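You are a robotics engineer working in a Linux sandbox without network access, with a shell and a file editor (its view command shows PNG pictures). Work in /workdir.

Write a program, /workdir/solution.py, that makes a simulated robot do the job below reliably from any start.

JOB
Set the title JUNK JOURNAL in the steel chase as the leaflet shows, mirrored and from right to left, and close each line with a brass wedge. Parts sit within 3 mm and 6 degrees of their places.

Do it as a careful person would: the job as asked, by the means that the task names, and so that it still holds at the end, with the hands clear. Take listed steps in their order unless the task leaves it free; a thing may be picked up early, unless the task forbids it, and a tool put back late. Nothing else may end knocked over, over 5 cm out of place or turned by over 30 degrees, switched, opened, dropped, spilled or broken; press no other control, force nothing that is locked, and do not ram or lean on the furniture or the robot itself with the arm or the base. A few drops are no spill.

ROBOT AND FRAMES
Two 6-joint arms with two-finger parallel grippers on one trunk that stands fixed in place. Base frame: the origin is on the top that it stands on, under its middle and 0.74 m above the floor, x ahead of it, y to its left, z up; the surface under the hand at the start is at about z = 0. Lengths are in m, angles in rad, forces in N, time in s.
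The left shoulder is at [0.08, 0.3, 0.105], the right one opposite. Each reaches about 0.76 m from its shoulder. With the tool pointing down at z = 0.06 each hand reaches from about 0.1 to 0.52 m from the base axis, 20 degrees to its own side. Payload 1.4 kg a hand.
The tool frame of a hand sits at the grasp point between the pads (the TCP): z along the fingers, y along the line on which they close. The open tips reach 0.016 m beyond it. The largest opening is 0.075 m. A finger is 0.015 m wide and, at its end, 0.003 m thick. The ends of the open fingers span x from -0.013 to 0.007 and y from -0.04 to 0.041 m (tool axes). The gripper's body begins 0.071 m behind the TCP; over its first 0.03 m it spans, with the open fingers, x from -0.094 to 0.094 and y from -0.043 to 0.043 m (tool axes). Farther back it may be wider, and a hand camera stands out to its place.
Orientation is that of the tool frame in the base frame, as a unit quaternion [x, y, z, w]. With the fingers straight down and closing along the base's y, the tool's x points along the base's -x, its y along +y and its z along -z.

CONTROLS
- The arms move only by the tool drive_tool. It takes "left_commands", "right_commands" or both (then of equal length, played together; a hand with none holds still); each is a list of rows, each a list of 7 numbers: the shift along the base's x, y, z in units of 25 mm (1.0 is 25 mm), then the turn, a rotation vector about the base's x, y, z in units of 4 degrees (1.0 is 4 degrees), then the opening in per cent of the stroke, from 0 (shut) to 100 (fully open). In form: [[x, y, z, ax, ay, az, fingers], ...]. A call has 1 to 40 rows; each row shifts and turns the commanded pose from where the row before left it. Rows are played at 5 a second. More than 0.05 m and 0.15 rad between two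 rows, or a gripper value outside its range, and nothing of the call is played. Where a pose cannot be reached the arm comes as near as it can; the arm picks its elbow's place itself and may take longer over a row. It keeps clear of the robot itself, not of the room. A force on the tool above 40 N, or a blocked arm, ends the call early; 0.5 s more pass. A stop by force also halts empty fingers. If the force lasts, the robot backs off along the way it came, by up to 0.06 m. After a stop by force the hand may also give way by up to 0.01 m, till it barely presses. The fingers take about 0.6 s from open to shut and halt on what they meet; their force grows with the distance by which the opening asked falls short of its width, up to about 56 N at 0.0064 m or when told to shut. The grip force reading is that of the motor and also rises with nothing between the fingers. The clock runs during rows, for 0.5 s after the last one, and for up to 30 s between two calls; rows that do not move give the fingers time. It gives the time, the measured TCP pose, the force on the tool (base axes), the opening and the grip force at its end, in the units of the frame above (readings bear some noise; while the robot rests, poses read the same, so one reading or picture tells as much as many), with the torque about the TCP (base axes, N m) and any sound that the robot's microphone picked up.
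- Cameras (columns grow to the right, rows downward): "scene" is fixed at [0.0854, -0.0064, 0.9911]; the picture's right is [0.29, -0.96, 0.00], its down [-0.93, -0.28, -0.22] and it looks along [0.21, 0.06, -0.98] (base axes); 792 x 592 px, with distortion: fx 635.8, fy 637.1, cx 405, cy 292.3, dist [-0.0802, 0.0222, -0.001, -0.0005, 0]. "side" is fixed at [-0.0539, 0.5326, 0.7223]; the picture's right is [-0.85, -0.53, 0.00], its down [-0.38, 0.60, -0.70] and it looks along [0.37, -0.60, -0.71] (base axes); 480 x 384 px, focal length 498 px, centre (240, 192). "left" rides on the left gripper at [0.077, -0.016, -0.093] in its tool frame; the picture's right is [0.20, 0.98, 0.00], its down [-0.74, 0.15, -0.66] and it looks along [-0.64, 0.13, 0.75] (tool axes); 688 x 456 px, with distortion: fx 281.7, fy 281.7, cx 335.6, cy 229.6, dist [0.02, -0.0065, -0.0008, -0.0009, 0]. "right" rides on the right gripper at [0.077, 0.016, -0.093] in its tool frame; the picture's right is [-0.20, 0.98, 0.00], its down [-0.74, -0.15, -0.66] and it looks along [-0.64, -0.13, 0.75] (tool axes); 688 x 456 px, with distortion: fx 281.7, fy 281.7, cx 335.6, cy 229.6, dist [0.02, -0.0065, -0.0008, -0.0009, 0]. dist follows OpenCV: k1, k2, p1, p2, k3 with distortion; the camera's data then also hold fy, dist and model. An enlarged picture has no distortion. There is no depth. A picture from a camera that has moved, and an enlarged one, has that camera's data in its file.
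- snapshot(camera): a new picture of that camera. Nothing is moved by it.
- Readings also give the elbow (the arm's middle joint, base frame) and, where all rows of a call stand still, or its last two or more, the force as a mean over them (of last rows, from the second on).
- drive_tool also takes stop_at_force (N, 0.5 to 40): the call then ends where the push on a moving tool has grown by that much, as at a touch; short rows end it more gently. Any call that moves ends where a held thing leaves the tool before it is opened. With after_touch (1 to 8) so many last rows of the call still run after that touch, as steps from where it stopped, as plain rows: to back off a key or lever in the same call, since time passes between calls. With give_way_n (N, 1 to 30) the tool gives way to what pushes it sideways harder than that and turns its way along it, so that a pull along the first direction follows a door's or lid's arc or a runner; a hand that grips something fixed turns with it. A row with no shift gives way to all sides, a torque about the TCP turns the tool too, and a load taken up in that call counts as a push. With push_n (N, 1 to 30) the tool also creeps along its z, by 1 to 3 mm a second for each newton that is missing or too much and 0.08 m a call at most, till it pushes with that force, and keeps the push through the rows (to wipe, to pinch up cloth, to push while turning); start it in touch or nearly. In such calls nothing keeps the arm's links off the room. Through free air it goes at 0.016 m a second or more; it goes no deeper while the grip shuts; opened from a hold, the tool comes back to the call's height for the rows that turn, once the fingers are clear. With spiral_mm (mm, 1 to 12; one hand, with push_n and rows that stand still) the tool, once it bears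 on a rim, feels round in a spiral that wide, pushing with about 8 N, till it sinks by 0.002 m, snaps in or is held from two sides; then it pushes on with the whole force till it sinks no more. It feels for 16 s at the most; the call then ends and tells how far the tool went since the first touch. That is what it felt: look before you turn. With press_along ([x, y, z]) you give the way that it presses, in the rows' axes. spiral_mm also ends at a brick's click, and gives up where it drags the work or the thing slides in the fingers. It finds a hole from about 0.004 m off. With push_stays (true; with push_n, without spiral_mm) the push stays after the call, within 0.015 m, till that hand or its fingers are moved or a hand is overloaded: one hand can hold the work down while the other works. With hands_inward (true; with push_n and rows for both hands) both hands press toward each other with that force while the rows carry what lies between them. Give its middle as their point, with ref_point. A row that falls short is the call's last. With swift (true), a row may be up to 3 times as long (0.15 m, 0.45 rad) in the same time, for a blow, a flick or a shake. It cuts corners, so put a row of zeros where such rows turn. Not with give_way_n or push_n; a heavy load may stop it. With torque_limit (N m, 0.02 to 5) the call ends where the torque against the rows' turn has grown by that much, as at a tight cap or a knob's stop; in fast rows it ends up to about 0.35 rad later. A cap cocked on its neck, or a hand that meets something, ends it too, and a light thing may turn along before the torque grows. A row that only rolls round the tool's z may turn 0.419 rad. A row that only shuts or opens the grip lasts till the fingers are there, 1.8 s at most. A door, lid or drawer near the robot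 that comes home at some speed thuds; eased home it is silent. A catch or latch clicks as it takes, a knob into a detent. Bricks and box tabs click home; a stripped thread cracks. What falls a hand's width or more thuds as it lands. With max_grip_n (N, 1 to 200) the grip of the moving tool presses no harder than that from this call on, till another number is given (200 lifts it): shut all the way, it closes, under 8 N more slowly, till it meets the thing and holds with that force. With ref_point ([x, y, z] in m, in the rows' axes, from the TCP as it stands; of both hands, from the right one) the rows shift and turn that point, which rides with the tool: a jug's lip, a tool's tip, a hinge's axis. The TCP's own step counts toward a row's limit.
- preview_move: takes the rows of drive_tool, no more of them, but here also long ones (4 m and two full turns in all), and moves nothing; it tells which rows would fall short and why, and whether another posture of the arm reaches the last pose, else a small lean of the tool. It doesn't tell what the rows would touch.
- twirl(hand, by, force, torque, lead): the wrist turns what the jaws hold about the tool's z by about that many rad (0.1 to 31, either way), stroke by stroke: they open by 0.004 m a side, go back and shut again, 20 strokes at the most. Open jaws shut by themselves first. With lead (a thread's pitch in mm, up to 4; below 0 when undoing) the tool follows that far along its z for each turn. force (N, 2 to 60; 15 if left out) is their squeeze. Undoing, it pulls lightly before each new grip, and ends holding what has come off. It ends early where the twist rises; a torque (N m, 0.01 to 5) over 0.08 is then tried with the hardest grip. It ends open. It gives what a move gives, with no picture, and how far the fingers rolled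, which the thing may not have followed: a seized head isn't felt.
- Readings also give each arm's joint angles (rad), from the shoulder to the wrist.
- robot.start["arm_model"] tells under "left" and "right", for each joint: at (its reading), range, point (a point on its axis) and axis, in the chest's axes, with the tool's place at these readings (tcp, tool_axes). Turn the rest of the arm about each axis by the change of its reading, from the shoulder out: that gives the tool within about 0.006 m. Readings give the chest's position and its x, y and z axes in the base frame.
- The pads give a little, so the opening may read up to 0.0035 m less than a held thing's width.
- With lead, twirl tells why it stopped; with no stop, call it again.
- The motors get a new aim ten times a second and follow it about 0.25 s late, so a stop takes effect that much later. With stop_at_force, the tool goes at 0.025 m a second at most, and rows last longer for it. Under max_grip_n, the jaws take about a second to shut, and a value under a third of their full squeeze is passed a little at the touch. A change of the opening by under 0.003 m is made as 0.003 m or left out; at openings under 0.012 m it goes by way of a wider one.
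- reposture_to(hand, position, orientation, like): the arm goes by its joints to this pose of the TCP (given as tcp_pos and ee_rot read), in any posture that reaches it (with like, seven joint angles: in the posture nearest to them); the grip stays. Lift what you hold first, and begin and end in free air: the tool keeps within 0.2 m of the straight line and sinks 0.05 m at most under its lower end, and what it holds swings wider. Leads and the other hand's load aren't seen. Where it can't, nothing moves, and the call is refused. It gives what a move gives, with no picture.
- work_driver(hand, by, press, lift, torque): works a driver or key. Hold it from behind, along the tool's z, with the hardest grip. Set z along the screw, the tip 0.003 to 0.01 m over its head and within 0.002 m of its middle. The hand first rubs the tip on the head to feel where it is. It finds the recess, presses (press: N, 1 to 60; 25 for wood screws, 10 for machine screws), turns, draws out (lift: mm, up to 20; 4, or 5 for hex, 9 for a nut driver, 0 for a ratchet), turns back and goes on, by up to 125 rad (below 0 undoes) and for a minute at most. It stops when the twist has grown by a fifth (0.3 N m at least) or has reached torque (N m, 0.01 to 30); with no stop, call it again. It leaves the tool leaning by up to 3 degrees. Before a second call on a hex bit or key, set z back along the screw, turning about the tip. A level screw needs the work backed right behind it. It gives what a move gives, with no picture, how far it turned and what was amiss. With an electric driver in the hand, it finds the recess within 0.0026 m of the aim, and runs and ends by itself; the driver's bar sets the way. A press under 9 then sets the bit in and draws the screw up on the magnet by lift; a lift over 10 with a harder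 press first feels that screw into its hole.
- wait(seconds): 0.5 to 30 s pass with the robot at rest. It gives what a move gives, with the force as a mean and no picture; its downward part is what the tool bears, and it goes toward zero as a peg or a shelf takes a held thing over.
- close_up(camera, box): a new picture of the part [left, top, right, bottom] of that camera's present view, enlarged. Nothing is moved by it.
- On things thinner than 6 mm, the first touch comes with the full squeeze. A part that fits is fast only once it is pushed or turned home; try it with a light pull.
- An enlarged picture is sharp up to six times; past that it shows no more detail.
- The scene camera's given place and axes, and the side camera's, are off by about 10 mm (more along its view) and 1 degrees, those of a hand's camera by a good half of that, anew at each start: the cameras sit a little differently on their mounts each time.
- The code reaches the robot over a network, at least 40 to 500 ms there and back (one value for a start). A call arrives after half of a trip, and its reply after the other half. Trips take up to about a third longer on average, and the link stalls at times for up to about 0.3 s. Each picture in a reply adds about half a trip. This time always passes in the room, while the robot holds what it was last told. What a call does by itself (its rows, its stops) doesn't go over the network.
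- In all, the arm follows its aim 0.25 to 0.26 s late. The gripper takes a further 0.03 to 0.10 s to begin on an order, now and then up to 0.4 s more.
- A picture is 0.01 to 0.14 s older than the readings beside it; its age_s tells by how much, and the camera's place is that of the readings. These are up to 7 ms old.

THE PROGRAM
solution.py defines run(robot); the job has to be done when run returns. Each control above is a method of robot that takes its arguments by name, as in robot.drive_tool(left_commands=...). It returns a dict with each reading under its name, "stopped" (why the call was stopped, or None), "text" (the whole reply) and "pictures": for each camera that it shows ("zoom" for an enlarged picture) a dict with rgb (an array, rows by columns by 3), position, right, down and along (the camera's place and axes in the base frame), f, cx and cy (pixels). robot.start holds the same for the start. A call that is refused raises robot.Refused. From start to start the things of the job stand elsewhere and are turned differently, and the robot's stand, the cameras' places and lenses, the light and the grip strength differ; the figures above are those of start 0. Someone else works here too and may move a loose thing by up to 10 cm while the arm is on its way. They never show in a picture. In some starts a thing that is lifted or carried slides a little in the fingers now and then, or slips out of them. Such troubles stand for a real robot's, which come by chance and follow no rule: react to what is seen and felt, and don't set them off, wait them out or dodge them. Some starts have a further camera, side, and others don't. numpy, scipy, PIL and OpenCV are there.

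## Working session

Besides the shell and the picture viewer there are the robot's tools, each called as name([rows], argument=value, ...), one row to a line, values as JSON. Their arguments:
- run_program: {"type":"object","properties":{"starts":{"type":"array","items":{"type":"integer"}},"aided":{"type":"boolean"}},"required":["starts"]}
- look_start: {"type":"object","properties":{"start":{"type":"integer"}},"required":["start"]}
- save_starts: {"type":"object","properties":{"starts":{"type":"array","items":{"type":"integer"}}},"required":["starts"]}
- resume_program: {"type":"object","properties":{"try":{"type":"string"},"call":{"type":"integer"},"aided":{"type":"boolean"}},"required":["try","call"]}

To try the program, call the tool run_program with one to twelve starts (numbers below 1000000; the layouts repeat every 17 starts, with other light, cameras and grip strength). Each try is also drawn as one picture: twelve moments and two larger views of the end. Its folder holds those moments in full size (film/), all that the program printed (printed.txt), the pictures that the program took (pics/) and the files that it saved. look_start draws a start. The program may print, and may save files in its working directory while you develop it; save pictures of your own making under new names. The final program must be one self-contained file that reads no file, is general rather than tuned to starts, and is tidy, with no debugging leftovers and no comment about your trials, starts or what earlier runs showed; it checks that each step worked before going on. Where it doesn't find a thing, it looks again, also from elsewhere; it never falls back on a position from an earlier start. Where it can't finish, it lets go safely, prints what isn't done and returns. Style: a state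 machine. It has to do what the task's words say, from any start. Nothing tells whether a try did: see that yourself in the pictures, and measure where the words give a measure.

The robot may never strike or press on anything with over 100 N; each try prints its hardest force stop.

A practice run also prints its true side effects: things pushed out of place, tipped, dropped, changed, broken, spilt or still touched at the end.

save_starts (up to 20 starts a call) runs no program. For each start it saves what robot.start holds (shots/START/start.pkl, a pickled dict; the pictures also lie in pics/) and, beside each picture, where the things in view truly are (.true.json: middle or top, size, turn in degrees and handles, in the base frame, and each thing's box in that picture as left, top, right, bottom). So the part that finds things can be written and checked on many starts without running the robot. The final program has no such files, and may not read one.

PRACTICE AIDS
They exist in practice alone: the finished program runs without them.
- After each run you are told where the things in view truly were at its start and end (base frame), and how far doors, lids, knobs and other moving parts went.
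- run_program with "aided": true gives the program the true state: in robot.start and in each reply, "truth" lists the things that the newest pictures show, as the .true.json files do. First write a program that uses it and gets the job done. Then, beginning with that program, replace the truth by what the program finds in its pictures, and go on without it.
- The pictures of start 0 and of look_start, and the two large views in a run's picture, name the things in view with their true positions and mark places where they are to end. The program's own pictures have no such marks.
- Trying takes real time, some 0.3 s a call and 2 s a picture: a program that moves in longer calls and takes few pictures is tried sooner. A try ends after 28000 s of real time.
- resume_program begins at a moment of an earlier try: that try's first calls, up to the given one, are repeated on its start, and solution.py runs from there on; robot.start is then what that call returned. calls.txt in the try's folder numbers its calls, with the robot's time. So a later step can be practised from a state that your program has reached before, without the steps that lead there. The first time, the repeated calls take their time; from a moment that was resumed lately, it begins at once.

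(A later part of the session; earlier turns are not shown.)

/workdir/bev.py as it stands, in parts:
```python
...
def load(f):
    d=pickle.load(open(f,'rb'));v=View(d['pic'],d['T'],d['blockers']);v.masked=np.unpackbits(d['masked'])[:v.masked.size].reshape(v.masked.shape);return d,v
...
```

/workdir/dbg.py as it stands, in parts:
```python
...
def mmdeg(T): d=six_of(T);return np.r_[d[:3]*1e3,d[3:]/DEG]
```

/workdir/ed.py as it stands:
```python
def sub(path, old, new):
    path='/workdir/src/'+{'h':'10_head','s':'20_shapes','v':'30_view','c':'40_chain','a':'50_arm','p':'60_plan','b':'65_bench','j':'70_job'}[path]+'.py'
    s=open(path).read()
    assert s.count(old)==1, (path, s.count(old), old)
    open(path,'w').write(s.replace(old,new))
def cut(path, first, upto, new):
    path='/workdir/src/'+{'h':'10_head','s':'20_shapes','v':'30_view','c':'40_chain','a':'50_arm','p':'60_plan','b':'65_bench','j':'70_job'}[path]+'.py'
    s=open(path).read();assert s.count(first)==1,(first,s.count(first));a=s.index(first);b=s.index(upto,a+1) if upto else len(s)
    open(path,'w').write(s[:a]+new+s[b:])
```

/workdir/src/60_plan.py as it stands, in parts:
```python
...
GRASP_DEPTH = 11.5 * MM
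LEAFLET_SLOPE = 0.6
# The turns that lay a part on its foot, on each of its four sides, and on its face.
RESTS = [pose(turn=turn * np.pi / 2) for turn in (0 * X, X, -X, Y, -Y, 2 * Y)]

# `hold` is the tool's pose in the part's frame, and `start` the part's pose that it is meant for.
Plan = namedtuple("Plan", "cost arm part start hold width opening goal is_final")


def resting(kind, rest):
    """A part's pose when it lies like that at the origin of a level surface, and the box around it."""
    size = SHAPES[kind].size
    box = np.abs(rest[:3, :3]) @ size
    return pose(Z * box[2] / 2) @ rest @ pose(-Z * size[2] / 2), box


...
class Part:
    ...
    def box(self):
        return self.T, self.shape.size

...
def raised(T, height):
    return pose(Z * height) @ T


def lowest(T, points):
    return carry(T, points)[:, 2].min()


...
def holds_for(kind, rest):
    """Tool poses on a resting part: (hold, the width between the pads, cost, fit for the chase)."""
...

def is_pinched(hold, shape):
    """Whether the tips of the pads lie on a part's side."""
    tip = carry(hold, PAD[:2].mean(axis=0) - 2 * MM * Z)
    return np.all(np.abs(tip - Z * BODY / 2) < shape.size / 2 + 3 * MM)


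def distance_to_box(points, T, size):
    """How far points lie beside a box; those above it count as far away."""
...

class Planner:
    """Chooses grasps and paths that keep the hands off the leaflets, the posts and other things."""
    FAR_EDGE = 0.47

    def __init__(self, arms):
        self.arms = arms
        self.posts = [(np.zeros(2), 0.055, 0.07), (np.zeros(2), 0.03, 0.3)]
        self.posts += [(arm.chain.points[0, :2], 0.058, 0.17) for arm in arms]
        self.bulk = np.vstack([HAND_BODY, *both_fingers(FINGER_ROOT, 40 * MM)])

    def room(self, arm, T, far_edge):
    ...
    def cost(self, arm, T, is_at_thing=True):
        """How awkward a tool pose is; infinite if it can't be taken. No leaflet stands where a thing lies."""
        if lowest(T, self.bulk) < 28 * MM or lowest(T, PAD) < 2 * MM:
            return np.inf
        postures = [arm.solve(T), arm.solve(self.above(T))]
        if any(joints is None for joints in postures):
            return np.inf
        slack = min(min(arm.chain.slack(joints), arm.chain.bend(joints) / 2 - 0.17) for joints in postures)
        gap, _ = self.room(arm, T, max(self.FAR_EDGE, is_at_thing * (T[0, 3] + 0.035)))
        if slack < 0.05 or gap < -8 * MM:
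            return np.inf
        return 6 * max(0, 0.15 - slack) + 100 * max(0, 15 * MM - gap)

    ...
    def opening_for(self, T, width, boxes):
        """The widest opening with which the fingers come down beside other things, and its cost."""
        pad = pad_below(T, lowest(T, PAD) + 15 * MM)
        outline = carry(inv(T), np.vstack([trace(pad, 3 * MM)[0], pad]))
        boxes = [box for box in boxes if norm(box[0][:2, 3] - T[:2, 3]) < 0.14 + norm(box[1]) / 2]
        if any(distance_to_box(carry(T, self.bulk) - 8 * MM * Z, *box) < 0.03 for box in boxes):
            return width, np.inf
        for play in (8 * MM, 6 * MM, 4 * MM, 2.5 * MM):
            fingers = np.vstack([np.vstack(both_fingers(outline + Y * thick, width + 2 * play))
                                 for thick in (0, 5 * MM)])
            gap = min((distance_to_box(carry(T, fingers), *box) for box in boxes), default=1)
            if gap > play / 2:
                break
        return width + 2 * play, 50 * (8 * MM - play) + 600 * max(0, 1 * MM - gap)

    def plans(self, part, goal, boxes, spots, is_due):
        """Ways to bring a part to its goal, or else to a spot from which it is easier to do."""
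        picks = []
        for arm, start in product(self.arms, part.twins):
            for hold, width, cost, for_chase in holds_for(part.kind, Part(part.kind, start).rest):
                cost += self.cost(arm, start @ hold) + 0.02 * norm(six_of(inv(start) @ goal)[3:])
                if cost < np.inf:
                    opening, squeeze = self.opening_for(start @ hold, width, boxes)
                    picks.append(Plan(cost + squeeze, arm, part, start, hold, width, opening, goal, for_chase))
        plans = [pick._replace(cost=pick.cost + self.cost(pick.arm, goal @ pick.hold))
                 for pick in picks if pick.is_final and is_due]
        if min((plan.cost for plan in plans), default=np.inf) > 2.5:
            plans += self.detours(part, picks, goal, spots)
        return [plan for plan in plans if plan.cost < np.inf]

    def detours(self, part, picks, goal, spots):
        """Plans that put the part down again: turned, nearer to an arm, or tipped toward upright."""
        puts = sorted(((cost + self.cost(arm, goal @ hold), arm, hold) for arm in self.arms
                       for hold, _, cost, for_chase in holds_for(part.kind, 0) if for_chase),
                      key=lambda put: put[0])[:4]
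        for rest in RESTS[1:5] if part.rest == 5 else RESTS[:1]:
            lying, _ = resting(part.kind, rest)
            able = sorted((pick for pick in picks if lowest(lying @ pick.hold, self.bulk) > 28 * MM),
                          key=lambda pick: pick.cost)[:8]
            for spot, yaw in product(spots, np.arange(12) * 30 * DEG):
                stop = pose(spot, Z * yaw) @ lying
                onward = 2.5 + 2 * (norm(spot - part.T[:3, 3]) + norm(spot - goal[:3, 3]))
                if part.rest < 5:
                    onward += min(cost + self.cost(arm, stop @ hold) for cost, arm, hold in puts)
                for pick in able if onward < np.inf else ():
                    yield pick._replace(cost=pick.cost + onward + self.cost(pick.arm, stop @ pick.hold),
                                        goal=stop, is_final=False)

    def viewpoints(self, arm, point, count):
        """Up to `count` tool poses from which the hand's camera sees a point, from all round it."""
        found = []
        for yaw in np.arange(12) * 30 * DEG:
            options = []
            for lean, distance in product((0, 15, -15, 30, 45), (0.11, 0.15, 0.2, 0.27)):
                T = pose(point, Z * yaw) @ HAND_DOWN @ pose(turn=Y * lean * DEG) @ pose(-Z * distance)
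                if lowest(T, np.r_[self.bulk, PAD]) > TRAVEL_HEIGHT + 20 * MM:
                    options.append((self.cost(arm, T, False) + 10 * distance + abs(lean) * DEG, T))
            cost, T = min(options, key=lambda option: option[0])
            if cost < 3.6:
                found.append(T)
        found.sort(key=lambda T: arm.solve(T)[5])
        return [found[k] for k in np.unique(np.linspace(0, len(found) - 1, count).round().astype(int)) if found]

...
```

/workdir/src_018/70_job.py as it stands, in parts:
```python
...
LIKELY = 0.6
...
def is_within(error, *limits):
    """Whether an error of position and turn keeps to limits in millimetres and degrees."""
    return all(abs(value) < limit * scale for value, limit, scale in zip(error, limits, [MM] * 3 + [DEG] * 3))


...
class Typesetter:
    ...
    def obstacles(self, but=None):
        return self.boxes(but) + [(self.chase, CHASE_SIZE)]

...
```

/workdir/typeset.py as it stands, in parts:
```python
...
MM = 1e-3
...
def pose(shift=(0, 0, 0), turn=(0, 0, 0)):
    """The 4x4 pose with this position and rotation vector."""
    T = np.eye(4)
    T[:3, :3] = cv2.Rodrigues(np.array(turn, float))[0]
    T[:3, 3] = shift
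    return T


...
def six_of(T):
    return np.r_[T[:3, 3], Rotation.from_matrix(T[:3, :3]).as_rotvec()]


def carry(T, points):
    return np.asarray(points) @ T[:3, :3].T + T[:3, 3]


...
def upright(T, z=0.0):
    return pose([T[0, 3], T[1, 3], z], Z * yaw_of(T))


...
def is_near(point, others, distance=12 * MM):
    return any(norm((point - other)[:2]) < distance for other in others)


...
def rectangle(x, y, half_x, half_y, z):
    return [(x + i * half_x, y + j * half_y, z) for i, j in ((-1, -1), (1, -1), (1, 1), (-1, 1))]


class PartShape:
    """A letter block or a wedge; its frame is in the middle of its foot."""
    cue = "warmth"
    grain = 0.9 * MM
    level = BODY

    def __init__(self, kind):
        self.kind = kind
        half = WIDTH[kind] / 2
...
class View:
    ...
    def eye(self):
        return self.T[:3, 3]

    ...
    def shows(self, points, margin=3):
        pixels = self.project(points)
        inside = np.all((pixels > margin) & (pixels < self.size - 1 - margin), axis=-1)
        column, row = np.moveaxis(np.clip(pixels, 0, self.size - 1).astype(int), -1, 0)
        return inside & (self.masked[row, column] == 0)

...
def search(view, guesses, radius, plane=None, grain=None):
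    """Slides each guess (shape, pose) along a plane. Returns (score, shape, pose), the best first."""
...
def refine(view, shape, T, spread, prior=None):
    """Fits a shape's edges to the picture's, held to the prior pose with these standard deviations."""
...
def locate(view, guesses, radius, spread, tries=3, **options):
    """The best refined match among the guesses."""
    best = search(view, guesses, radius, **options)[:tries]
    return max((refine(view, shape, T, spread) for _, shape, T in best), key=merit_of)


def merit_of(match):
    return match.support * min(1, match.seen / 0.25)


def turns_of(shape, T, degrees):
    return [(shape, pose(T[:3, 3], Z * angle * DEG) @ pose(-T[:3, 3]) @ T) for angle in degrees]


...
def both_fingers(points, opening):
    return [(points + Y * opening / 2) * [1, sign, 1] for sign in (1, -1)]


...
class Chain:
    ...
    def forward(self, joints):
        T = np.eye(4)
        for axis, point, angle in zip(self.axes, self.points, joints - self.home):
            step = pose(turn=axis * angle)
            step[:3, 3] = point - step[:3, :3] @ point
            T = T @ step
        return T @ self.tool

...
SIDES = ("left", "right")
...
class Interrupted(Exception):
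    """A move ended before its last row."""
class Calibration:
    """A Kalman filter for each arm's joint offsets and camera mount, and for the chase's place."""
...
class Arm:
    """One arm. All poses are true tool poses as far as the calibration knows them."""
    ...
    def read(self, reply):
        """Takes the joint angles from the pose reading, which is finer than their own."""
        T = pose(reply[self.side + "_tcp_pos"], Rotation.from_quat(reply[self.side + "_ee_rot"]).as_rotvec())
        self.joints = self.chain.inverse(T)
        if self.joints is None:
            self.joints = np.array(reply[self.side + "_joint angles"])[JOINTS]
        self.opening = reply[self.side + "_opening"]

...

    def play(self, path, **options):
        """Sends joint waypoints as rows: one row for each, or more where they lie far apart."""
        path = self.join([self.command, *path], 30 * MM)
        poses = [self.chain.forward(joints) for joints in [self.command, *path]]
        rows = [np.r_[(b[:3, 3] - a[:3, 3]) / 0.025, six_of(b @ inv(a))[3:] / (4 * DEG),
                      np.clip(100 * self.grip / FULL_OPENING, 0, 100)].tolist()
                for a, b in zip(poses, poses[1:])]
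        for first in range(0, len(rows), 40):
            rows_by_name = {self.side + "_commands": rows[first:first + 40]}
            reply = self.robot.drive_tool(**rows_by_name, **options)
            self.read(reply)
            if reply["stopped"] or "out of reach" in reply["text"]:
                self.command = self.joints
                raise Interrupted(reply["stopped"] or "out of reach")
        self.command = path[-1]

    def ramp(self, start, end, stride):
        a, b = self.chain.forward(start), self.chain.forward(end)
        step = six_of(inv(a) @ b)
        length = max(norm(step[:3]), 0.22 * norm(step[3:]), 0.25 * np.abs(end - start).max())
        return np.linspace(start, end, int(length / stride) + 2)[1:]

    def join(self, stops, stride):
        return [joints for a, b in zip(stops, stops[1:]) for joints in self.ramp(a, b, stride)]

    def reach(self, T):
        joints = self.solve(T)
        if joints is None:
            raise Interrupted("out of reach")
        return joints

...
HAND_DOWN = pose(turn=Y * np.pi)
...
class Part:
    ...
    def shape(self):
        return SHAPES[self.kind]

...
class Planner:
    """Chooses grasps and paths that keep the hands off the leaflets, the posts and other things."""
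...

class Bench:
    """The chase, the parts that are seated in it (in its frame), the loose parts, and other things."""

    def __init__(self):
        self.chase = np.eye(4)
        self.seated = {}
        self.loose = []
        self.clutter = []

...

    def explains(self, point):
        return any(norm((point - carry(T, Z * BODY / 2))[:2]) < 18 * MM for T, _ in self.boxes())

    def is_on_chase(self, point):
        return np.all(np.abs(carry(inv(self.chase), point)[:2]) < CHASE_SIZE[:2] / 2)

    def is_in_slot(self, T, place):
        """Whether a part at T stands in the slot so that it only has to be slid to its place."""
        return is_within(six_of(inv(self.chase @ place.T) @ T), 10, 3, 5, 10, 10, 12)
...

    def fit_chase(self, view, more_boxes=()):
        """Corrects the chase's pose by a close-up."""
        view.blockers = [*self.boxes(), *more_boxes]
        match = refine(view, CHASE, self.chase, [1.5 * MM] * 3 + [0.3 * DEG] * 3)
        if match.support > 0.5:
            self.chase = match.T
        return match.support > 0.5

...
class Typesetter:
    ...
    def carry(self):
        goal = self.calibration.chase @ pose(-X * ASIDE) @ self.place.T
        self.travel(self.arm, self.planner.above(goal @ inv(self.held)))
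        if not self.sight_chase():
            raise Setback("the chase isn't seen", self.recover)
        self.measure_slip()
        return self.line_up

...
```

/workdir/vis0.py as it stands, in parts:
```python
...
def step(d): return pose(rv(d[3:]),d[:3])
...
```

```bash
cd /workdir && cat > q2.py <<'E'
from dbg import *
import pickle,re,collections,types
D=pickle.load(open('probe_d.pkl','rb'))
d=pickle.load(open('shots/0/start.pkl','rb'));cal=Calibration();arms=[Arm(types.SimpleNamespace(start=d),s,cal) for s in SIDES];P=Planner(arms);arm=arms[1];ch=arm.chain
def links(j):
    T=np.eye(4);out=[]
    for axis,point,angle in zip(ch.axes,ch.points,j-ch.home):
        out.append(carry(T,point));step=pose(turn=axis*angle);step[:3,3]=point-step[:3,:3]@point;T=T@step
    return np.array(out)
def seg(p,a,b):
    t=np.clip((p-a)@(b-a)/((b-a)@(b-a)),0,1);return norm(p-a-t[:,None]*(b-a),axis=1)
H=dict(rail=[(-92,45,-80),(-92,-45,-80),(-92,0,-80)],body=[(8,50,-80),(8,-50,-80)],cam=[(85,16,-88)],cam2=[(85,16,-115)],root=[(-57,46,-66),(-57,-46,-66)],tip=[(0,20,10),(0,-20,10)],back=[(0,0,-130)],railx=[(-94,0,-85)],raily=[(0,94,-85),(0,-94,-85)])
F=[];y=[]
for T,j,gap,bad,anyb in D:
    L=links(j);B=dict(col=(np.array([.06,-.3,0]),np.array([.06,-.3,.1])),upper=(L[1],L[2]),fore=(L[2],L[3]),pole=(np.array([0,0,0.]),np.array([0,0,.5])),foot=(np.array([0,0,0.]),np.array([0,0,.04])))
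    f={}
    pts={k:carry(T,np.array(v)*MM) for k,v in H.items()};pts['wrist']=L[4:6];pts['knuckle']=L[3:4]
    for k,p in pts.items():
        for b,(a,e) in B.items(): f[k+'-'+b]=seg(p,a,e).min()
    F.append(f);y.append(bad)
y=np.array(y);keys=list(F[0]);M=np.array([[f[k] for k in keys] for f in F])
cov=np.zeros(len(y),bool)
for it in range(9):
    best=None
    for i,k in enumerate(keys):
        for th in np.arange(.02,.2,.002):
            p=(M[:,i]<th)&~cov;s=(p&y).sum()-1.0*(p&~y).sum()
            if best is None or s>best[0]: best=(s,i,th,(p&y).sum(),(p&~y).sum())
    if best[0]<=0: break
    cov|=M[:,best[1]]<best[2];print(keys[best[1]],'%.3f'%best[2],best[3:], 'left',(y&~cov).sum())
for (T,j,gap,bad,_),c in zip(D,cov):
    if bad and not c: print(mmdeg(T@inv(HAND_DOWN)),j,'%.0f'%(gap*1e3))
E
python q2.py
```

```text
wrist-upper 0.144 (np.int64(98), np.int64(25)) left 98
root-foot 0.096 (np.int64(33), np.int64(4)) left 65
tip-col 0.082 (np.int64(12), np.int64(2)) left 53
cam-col 0.076 (np.int64(6), np.int64(0)) left 47
cam-pole 0.042 (np.int64(5), np.int64(2)) left 42
cam-upper 0.040 (np.int64(2), np.int64(0)) left 40
cam2-foot 0.084 (np.int64(1), np.int64(0)) left 39
tip-foot 0.058 (np.int64(1), np.int64(0)) left 38
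railx-pole 0.038 (np.int64(2), np.int64(1)) left 36
[-21.71 192.14  26.     2.59  20.51 -14.23] [1.54 0.82 1.17 1.07 1.22 1.8 ] -12
[   1.41 -165.15   26.     25.9     2.31 -167.91] [ 2.47 -0.13  2.45  1.03  1.8  -0.83] 46
[  47.59 -189.62   26.    -29.72   11.76  134.15] [ 2.03  0.04  2.38  1.14  1.72 -0.32] -0
[  50.22 -156.05   75.     33.63    0.68 -174.52] [ 2.25 -0.24  2.36  1.26  1.87 -0.9 ] 39
[  0.67 148.5   26.    -1.27  26.6    5.36] [1.45 0.87 1.12 1.25 1.12 1.33] 24
[ 34.75 105.51  26.    -5.27  17.26  33.7 ] [1.46 0.89 1.04 1.42 1.34 0.84] 18
[  75.36 -169.46   26.      4.01   -1.37  142.32] [ 1.65 -0.43  2.55  0.99  1.53 -0.83] 26
[ 30.92 164.97  26.    42.55 -22.74 117.88] [ 1.54  0.44  1.78  0.33  1.19 -0.5 ] 31
[  80.57 -426.71   75.     -2.48   28.19    9.83] [-0.66 -0.22  2.4   1.3   1.93 -0.77] 23
[ 102.83 -201.64   75.    -20.68    6.28  144.95] [ 1.78 -0.39  2.42  1.32  1.77 -0.75] 5
[  40.99 -137.22  110.    -22.31    5.81  149.35] [ 2.01 -0.08  2.05  1.41  1.74 -0.6 ] 25
[  -4.53 -161.05  110.     17.68    2.72 -161.6 ] [ 2.45 -0.31  2.2   1.37  1.75 -0.98] 51
[  71.85 -442.11   26.     -1.52   -6.66  -25.75] [-1.35 -0.43  2.54  0.96  1.48 -0.9 ] 34
[  76.51 -410.58   26.     45.75    8.73 -152.35] [-2.15  0.04  2.47  1.12  1.25  0.53] 22
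[ 40.53 170.17  26.     9.47  -2.64 148.61] [ 1.65  0.89  0.92  1.26  1.47 -0.94] -4
[  85.63 -441.96   26.     25.87    1.69 -170.66] [-1.97 -0.25  2.54  1.01  1.31  1.02] 36
[  56.7  -192.46   26.     -9.08   30.59   32.24] [1.05 0.08 2.41 1.15 1.33 0.41] 10
[  75.08 -186.57   75.     -1.01   10.61   10.9 ] [ 0.97 -0.4   2.39  1.29  1.44  0.77] 13
[ 117.78 -416.34   26.     25.64   11.03 -131.42] [-1.64 -0.08  2.45  1.07  1.33  0.65] 36
[ 42.5  159.15  26.    11.62  -7.32 115.15] [ 1.62  0.77  1.14  1.05  1.49 -0.39] -9
[ 130.11 -374.55  110.     -4.16   -2.93 -109.69] [-1.05 -0.62  2.3   1.41  1.63  0.86] -1
[ 114.65 -134.6    75.     59.05    1.89 -166.36] [ 2.06 -0.16  2.46  1.16  2.18 -1.04] 57
[  66.19 -147.34  110.    -38.65    5.94  158.26] [ 2.08 -0.09  2.15  1.45  1.89 -0.7 ] 46
[ 147.45 -374.62   26.     25.31   22.01  -95.54] [-1.22  0.07  2.39  1.14  1.34  0.43] 15
[ 35.73 150.25  26.     0.79 -33.04   2.66] [1.74 0.8  1.11 1.31 2.14 1.72] 46
[  71.39 -399.69   26.     34.77   15.27 -128.84] [-1.93  0.07  2.4   1.16  1.38  0.34] -2
[ 32.99 -97.43  75.    11.05 -12.49  82.47] [ 1.7  -0.33  2.28  0.93  1.64  0.25] -7
[ 80.23  33.44  26.   -11.79  12.54  85.85] [1.51 0.73 1.31 1.38 1.57 0.  ] 23
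[ 116.87 -142.15   26.    -12.21   -0.41 -175.69] [ 1.34 -0.37  2.51  1.05  1.44 -1.87] 51
[ 137.07 -173.81   26.     13.15   -7.75  118.39] [ 1.06 -0.47  2.56  0.94  1.38 -1.01] 36
[ -23.51  193.22   75.     16.8     4.69 -147.98] [ 1.9   0.87  0.83  1.39  1.79 -1.8 ] 13
[ -11.25 -160.64   26.      0.56   -2.84   22.4 ] [ 1.82 -0.4   2.53  1.    1.62  1.43] 30
[ 124.7  -162.26   26.     -7.39  -24.83  -32.6 ] [ 1.33 -0.33  2.49  1.14  1.99  1.94] 25
[  -1.02 -150.84   26.      4.23    0.59 -164.17] [ 2.26 -0.3   2.49  0.97  1.62 -1.15] 53
[ 58.5  184.09  26.    26.06 -11.15 131.58] [ 1.54  0.74  1.21  0.92  1.3  -0.75] -14
[  24.55 -151.89   26.    -22.28    0.4   176.55] [ 2.24 -0.15  2.44  1.01  1.76 -0.85] 51
```

```bash
cd /workdir && python - <<'E'
from dbg import *
import pickle,re
out=pickle.load(open('runs/022_start0/probe.pkl','rb'))
for T,j,gap,n,t in out:
    m=re.search(r'fall short: rows? (.*?) \(',t)
    if m and (str(n) not in re.findall(r'\d+',m.group(1))[-1:] or 'last pose' not in t): print(n,t[:300])
for s in range(37):
    d=pickle.load(open(f'shots/{s}/start.pkl','rb'));p=d['pictures'];print(s,np.array(p['scene']['position']),round(p['scene']['f']),p['scene']['rgb'].shape[:2],np.array(p['side']['position']) if 'side' in p else None)
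E
for s in 111 112 114 116; do grep -B4 -A22 -m1 "isn't where" runs/020_start$s/log.txt | grep "PLAN\|LOOSE" | cut -c1-200; done
```

```text
17 right hand would fall short: row 14, 15, 16 (row 14: the arm would meet the robot's body; short by 0.014 m and 0.105 rad; no clear posture reaches the last pose from here)
19 right hand would fall short: row 15, 16, 17, 18 (row 15: the arm would meet the robot's body; short by 0.022 m and 0.122 rad; another posture of the arm reaches the last pose)
0 [ 0.09 -0.01  0.99] 636 (592, 792) [-0.05  0.53  0.72]
1 [-0.23 -0.72  0.96] 734 (592, 792) [0.1  0.   0.98]
2 [-0.29  0.83  0.86] 734 (592, 792) [-0.06  0.02  1.05]
3 [-0.22  0.46  0.73] 734 (592, 792) [0.03 0.29 1.35]
4 [-0.06  0.58  0.73] 666 (592, 792) [ 0.56 -0.14  1.06]
5 [-0.06  0.33  0.82] 734 (592, 792) [-0.06 -0.24  1.25]
6 [ 0.23 -0.97  0.72] 734 (592, 792) [0.13 0.06 0.91]
7 [0.14 0.46 0.84] 600 (592, 792) [-0.1  -0.13  1.36]
8 [ 0.25 -1.01  0.72] 734 (592, 792) [-0.05  0.05  1.28]
9 [ 0.07 -0.74  0.97] 555 (592, 792) [ 0.29 -0.09  1.14]
10 [-0.16  0.44  0.82] 669 (592, 792) [ 0.11 -0.19  1.01]
11 [-0.16  0.32  0.87] 734 (592, 792) [0.6  0.11 1.41]
12 [0.54 0.85 0.93] 734 (592, 792) [0.09 0.04 0.99]
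13 [-0.13  0.31  0.89] 734 (592, 792) [ 0.47 -0.34  1.34]
14 [0.43 0.49 0.82] 734 (592, 792) [-0.12 -0.02  1.37]
15 [-0.16 -0.55  1.15] 734 (592, 792) [0.01 0.13 0.98]
16 [ 0.49 -0.64  1.12] 734 (592, 792) [-0.22  0.7   1.45]
17 [-0.11  0.56  1.14] 734 (592, 792) [ 0.11 -0.08  0.99]
18 [-0.13 -0.7   1.03] 734 (592, 792) [ 0.11 -0.03  0.98]
19 [-0.37  0.72  0.94] 734 (592, 792) [-0.08  0.23  1.37]
20 [-0.03  0.44  0.86] 734 (592, 792) [0.37 0.32 1.35]
21 [0.07 0.45 0.91] 598 (592, 792) [ 0.23 -0.22  1.13]
22 [ 0.16 -0.12  0.96] 728 (592, 792) [0.51 0.25 1.28]
23 [ 0.18 -0.24  0.89] 630 (592, 792) [-0.01  0.24  1.21]
24 [ 0.12 -0.89  0.6 ] 676 (592, 792) [-0.21 -0.12  1.32]
25 [-0.13 -0.52  0.62] 734 (592, 792) [-0.4  -0.85  1.28]
26 [-0.1   0.51  0.7 ] 734 (592, 792) [ 0.05 -0.49  1.08]
27 [-0.1   0.46  0.83] 693 (592, 792) [ 0.11 -0.11  1.03]
28 [-0.13  0.39  0.82] 734 (592, 792) [ 0.52 -0.11  1.11]
29 [-0.09 -0.63  0.57] 707 (592, 792) [-0.03  0.08  0.94]
30 [-0.15  0.46  0.77] 734 (592, 792) [0.36 0.12 1.02]
31 [-0.23 -0.74  0.63] 720 (592, 792) [ 0.48 -0.31  1.41]
32 [-0.16  0.51  0.71] 734 (592, 792) [-0.07 -0.06  0.96]
33 [-0.09  0.4   0.73] 680 (592, 792) [ 0.   -0.01  1.29]
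34 [-0.19  0.5   0.65] 734 (592, 792) [0.06 0.03 0.98]
35 [-0.05 -0.08  0.93] 528 (592, 792) [0.33 0.16 1.33]
36 [-0.23  0.39  0.8 ] 718 (592, 792) [ 0.09 -0.23  1.09]
 188.2 PLAN K right cost 0.1 final from [ 330.7 -229.2    0.     0.     0.    15.7] hold [  3.9   0.  -27.1   0.  -10.    0. ] open 41
 200.7 LOOSE L0(482,-180,0|-16) W0(169,-588,0|57) W0(224,-636,0|133) J0(293,-149,0|-15) R0(517,-298,0|166) U0(510,-413,0|-123) K0(415,-247,0|12) N0(501,-580,0|125) A0(269,-398,0|-63) O0(312,-704,0|78)
 200.7 PLAN K right cost 0.1 final from [ 415.2 -247.     0.     0.     0.    12.6] hold [  3.9   0.  -27.1   0.  -10.    0. ] open 41
 570.4 PLAN J right cost 0.0 final from [ 192.4 -146.8    0.     0.     0.   -10. ] hold [  -0.5    0.   -26.2   -0.    -0.  -180. ] open 41
 599.0 LOOSE U0(482,195,0|122) O0(237,-108,0|13) N0(498,-5,0|0) A0(371,-183,0|112) W0(325,-174,0|8) L0(401,237,0|143) R0(135,167,0|-76) J0(223,87,0|86) missing {} leads [[440.0, -84.0], [465.0, 201.0]
 599.0 PLAN J left cost 3.0 detour to [222.9  87.4   0.    0.    0.    0. ] from [222.9  87.4   0.    0.    0.   86.9] hold [ -0.    1.1 -26.2   0.    0.   90. ] open 32
 620.3 PLAN N right cost 0.1 final from [ 453.1 -258.     0.    -0.    -0.  -174.6] hold [  -3.2    0.   -27.1  -15.7   -0.  -179.3] open 41
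 631.3 LOOSE L0(510,246,0|-75) W0(264,-200,0|58) N0(507,-227,0|174) A0(377,-203,0|143) missing {} leads [[453.0, -258.0], [200.0, 59.0], [200.0, -161.0]]
 631.3 PLAN N right cost 0.1 final from [ 507.1 -226.8    0.     0.     0.   174. ] hold [  -3.2    0.   -27.1  -15.7   -0.  -179.3] open 41
 489.5 PLAN R right cost 0.1 final from [ 244.8 -233.9    0.     0.     0.    80.6] hold [  5.1   0.  -27.1   0.  -10.    0. ] open 41
 511.9 LOOSE R0(320,-157,0|77) A0(262,-359,0|67) W0(279,-545,0|151) L0(195,-58,0|-156) N0(160,-481,0|100) missing {} leads [[590.0, -324.0], [615.0, -457.0], [245.0, -234.0]]
 514.5 PLAN R right cost 0.1 final from [ 319.6 -157.4    0.     0.     0.    77. ] hold [  5.1   0.  -27.1   0.  -10.    0. ] open 41
```

```bash
cd /workdir && cp -r src src_020 && python - <<'E'
from ed import *
# ---------------- arm: preview
cut('a','    def play(self, path, **options):','    def ramp(self','''    def rows_for(self, path):
        """The rows that lead from the present command through joint waypoints."""
        poses = [self.chain.forward(joints) for joints in [self.command, *path]]
        return [np.r_[(b[:3, 3] - a[:3, 3]) / 0.025, six_of(b @ inv(a))[3:] / (4 * DEG),
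                      np.clip(100 * self.grip / FULL_OPENING, 0, 100)].tolist()
                for a, b in zip(poses, poses[1:])]

    def play(self, path, **options):
        """Sends joint waypoints as rows: one row for each, or more where they lie far apart."""
        path = self.join([self.command, *path], 30 * MM)
        rows = self.rows_for(path)
        for first in range(0, len(rows), 40):
            reply = self.robot.drive_tool(**{self.side + "_commands": rows[first:first + 40]}, **options)
            self.read(reply)
            if reply["stopped"] or "out of reach" in reply["text"]:
                self.command = self.joints
                raise Interrupted(reply["stopped"] or "out of reach")
        self.command = path[-1]

    def is_allowed(self, T):
        """Whether the controller, which keeps the arm off the robot's body, would go to T."""
        rows = self.rows_for(np.linspace(self.command, self.reach(T), 25)[1:])
        return "last pose" not in self.robot.preview_move(**{self.side + "_commands": rows})["text"]

''')
# ---------------- planner
sub('p','''LEAFLET_SLOPE = 0.6
# The turns that lay a part on its foot, on each of its four sides, and on its face.
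RESTS = [pose(turn=turn * np.pi / 2) for turn in (0 * X, X, -X, Y, -Y, 2 * Y)]
''','''LEAFLET_SLOPE = 0.6
HAND_CLEARANCE = 18 * MM
BULK = np.vstack([HAND_BODY, *both_fingers(FINGER_ROOT, 40 * MM)])
# The turns that lay a part on its foot, on each of its four sides, and on its face,
# and how often it has to be tipped from there to stand on its foot.
RESTS = [pose(turn=turn * np.pi / 2) for turn in (0 * X, X, -X, Y, -Y, 2 * Y)]
TIPS = [0, 1, 1, 1, 1, 2]
''')
sub('p','''def is_pinched(hold, shape):''','''def release_for(kind, hold, rest):
    """The pose at the origin, and its cost, in which a held part is let go so that it comes to lie like that.

    The hand can't lean far enough to tip a part by a right angle, so the part may drop the last bit."""
    lying, _ = resting(kind, RESTS[rest])
    axis = (lying @ hold)[:3, 1]
    for tilt in (0, 10, -10, 20, -20) if abs(axis[2]) < 0.1 else ():
        T = pose(turn=axis * tilt * DEG) @ lying
        T = raised(T, -lowest(T, corners_of(SHAPES[kind].size)))
        if lowest(T @ hold, BULK) > HAND_CLEARANCE and lowest(T @ hold, PAD) > 2 * MM:
            return T, 0.05 * abs(tilt)
    return None, np.inf


def is_pinched(hold, shape):''')
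sub('p','''class Planner:''','''def is_crowded(T, boxes):
    """Whether the body of the hand would come near one of the boxes."""
    low = carry(T, BULK) - 8 * MM * Z
    return low[:, 2].min() < 2 * BODY and any(distance_to_box(low, *box) < 0.03 for box in boxes)


class Planner:''')
sub('p','''        self.bulk = np.vstack([HAND_BODY, *both_fingers(FINGER_ROOT, 40 * MM)])
''','''        self.snags = []

    def is_snagged(self, arm, T):
        """Whether something has gone wrong before in much the same pose of this arm."""
        return any(other is arm and is_near(T[:3, 3], [snag[:3, 3]], 20 * MM)
                   and np.sum(T[:3, :3] * snag[:3, :3]) > 1 + 2 * np.cos(8 * DEG) for other, snag in self.snags)
''')
sub('p','''        if lowest(T, self.bulk) < 28 * MM or lowest(T, PAD) < 2 * MM:''','''        if lowest(T, BULK) < HAND_CLEARANCE or lowest(T, PAD) < 2 * MM or self.is_snagged(arm, T):''')
sub('p','''        boxes = [box for box in boxes if norm(box[0][:2, 3] - T[:2, 3]) < 0.14 + norm(box[1]) / 2]
        if any(distance_to_box(carry(T, self.bulk) - 8 * MM * Z, *box) < 0.03 for box in boxes):
            return width, np.inf
''','''        if is_crowded(T, boxes):
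            return width, np.inf
        boxes = [box for box in boxes if norm(box[0][:2, 3] - T[:2, 3]) < 0.06 + norm(box[1]) / 2]
''')
sub('p','''            plans += self.detours(part, picks, goal, spots)
        return [plan for plan in plans if plan.cost < np.inf]
''','''            plans += self.detours(part, picks, goal, boxes, spots)
        return [plan for plan in plans if plan.cost < np.inf]
''')
cut('p','    def detours(self','    def viewpoints','''    def next_holds(self, kind, rest, goal):
        """The best few (cost, arm, hold) with which a part that lies like that is brought further."""
        options = []
        for arm, (hold, _, cost, for_chase) in product(self.arms, holds_for(kind, rest)):
            if for_chase:
                options.append((cost + self.cost(arm, goal @ hold), arm, hold))
            elif rest:
                cost += min(release_for(kind, hold, other)[1] for other in range(6) if TIPS[other] < TIPS[rest])
                options.append((cost + 4 * TIPS[rest], arm, hold))
        return sorted(options, key=lambda option: option[0])[:8 if rest else 4]

    def detours(self, part, picks, goal, boxes, spots):
        """Plans that put the part down again: turned, nearer to an arm, or tipped toward upright."""
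        for rest in (rest for rest in range(6) if TIPS[rest] <= TIPS[part.rest]):
            lying, _ = resting(part.kind, RESTS[rest])
            releases = ((pick, *release_for(part.kind, pick.hold, rest)) for pick in picks)
            able = sorted((pick._replace(cost=pick.cost + cost, goal=T, is_final=False)
                           for pick, T, cost in releases if pick.cost + cost < np.inf), key=lambda pick: pick.cost)
            holds = self.next_holds(part.kind, rest, goal) if able else []
            for spot, yaw in product(spots, np.arange(12) * 30 * DEG):
                stop = pose(spot, Z * yaw)
                onward = min((cost + self.cost(arm, stop @ lying @ hold) for cost, arm, hold in holds), default=np.inf)
                onward += 2.5 + 2 * (norm(spot - part.T[:3, 3]) + norm(spot - goal[:3, 3]))
                for pick in able[:8] if onward < np.inf else ():
                    tool = stop @ pick.goal @ pick.hold
                    cost = pick.cost + onward + self.cost(pick.arm, tool)
                    if cost < np.inf and not is_crowded(tool, boxes):
                        yield pick._replace(cost=cost, goal=stop @ pick.goal)

''')
s=open('/workdir/src/60_plan.py').read().replace('self.bulk','BULK');open('/workdir/src/60_plan.py','w').write(s)
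sub('s','''class PartShape:''','''def corners_of(size):
    """The corners of a box that stands on the origin."""
    return np.array([corner for z in (0, size[2]) for corner in rectangle(0, 0, *size[:2] / 2, z)])


class PartShape:''')
# ---------------- bench
sub('b','''    def explains(self, point):
        return any(norm((point - carry(T, Z * BODY / 2))[:2]) < 18 * MM for T, _ in self.boxes())
''','''    def explains(self, point):
        return any(norm(point - carry(T, Z * BODY / 2)) < 19 * MM for T, _ in self.boxes())

    def double_of(self, part):
        """The known part that this one is, allowing for cameras that disagree about its place."""
        return next((other for other, T in product(self.loose, part.twins) if other.kind == part.kind
                     and is_within(six_of(inv(other.T) @ T), 40, 40, 40, 10, 10, 10)), None)
''')
cut('b','    def fit_chase(self',None,'''    def fit_chase(self, view, in_hand=()):
        """Corrects the chase's pose by a close-up."""
        view.blockers = [*self.boxes(), *in_hand]
        match = refine(view, CHASE, self.chase, [1.5 * MM] * 3 + [0.3 * DEG] * 3)
        if match.support > 0.5:
            self.chase = match.T
        return match.support > 0.5

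    def anchor(self, view, in_hand=()):
        """Seen lengthwise, the chase's edges hardly tell how far along it things are; its letters do."""
        shifts = []
        for place, T in self.seated.items():
            if place.kind != WEDGE and view.shows(carry(self.chase @ T, Z * BODY)):
                seen = self.fit_seated(view, place, in_hand)
                shifts += [] if seen is None else [seen[0, 3] - T[0, 3]]
        shift = np.median(shifts or [0])
        self.chase = self.chase @ pose(X * (shift - np.clip(shift, -0.7 * MM, 0.7 * MM)))

    def fit_seated(self, view, place, in_hand=()):
        """The pose in the chase at which a close-up shows a place's part standing, or None."""
        view.blockers = [*self.obstacles(place), *in_hand]
        guesses = turns_of(SHAPES[place.kind], self.chase @ place.T, (-4, 0, 4))
        match = locate(view, guesses, 9 * MM, IN_SLOT, tries=2)
        return inv(self.chase) @ match.T if match.support > LIKELY and match.seen > 0.35 else None
''')
sub('b','''class Bench:''','''def find_chase_near(view, T, spread):
    """The chase's fit at T or a little along its slots; failing that, in a wider and wider circle."""
    fits = [refine(view, CHASE, T @ pose(X * shift * MM), spread) for shift in (0, -4, 4, -8, 8)]
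    match = max(fits, key=lambda fit: merit_of(fit) + 0.02 * (fit is fits[0]))
    for turns, radius in ((range(-8, 9, 2), 0.05), (range(0, 360, 3), 0.15)):
        if merit_of(match) < 0.85:
            found = locate(view, turns_of(CHASE, T, turns), radius, [10 * MM] * 3 + [3 * DEG] * 3)
            match = found if merit_of(found) > merit_of(match) + 0.1 else match
    return match


class Bench:''')
E
grep -n "lost_at\|misfits\|examined" src/70_job.py | wc -l
```

```text
21
```

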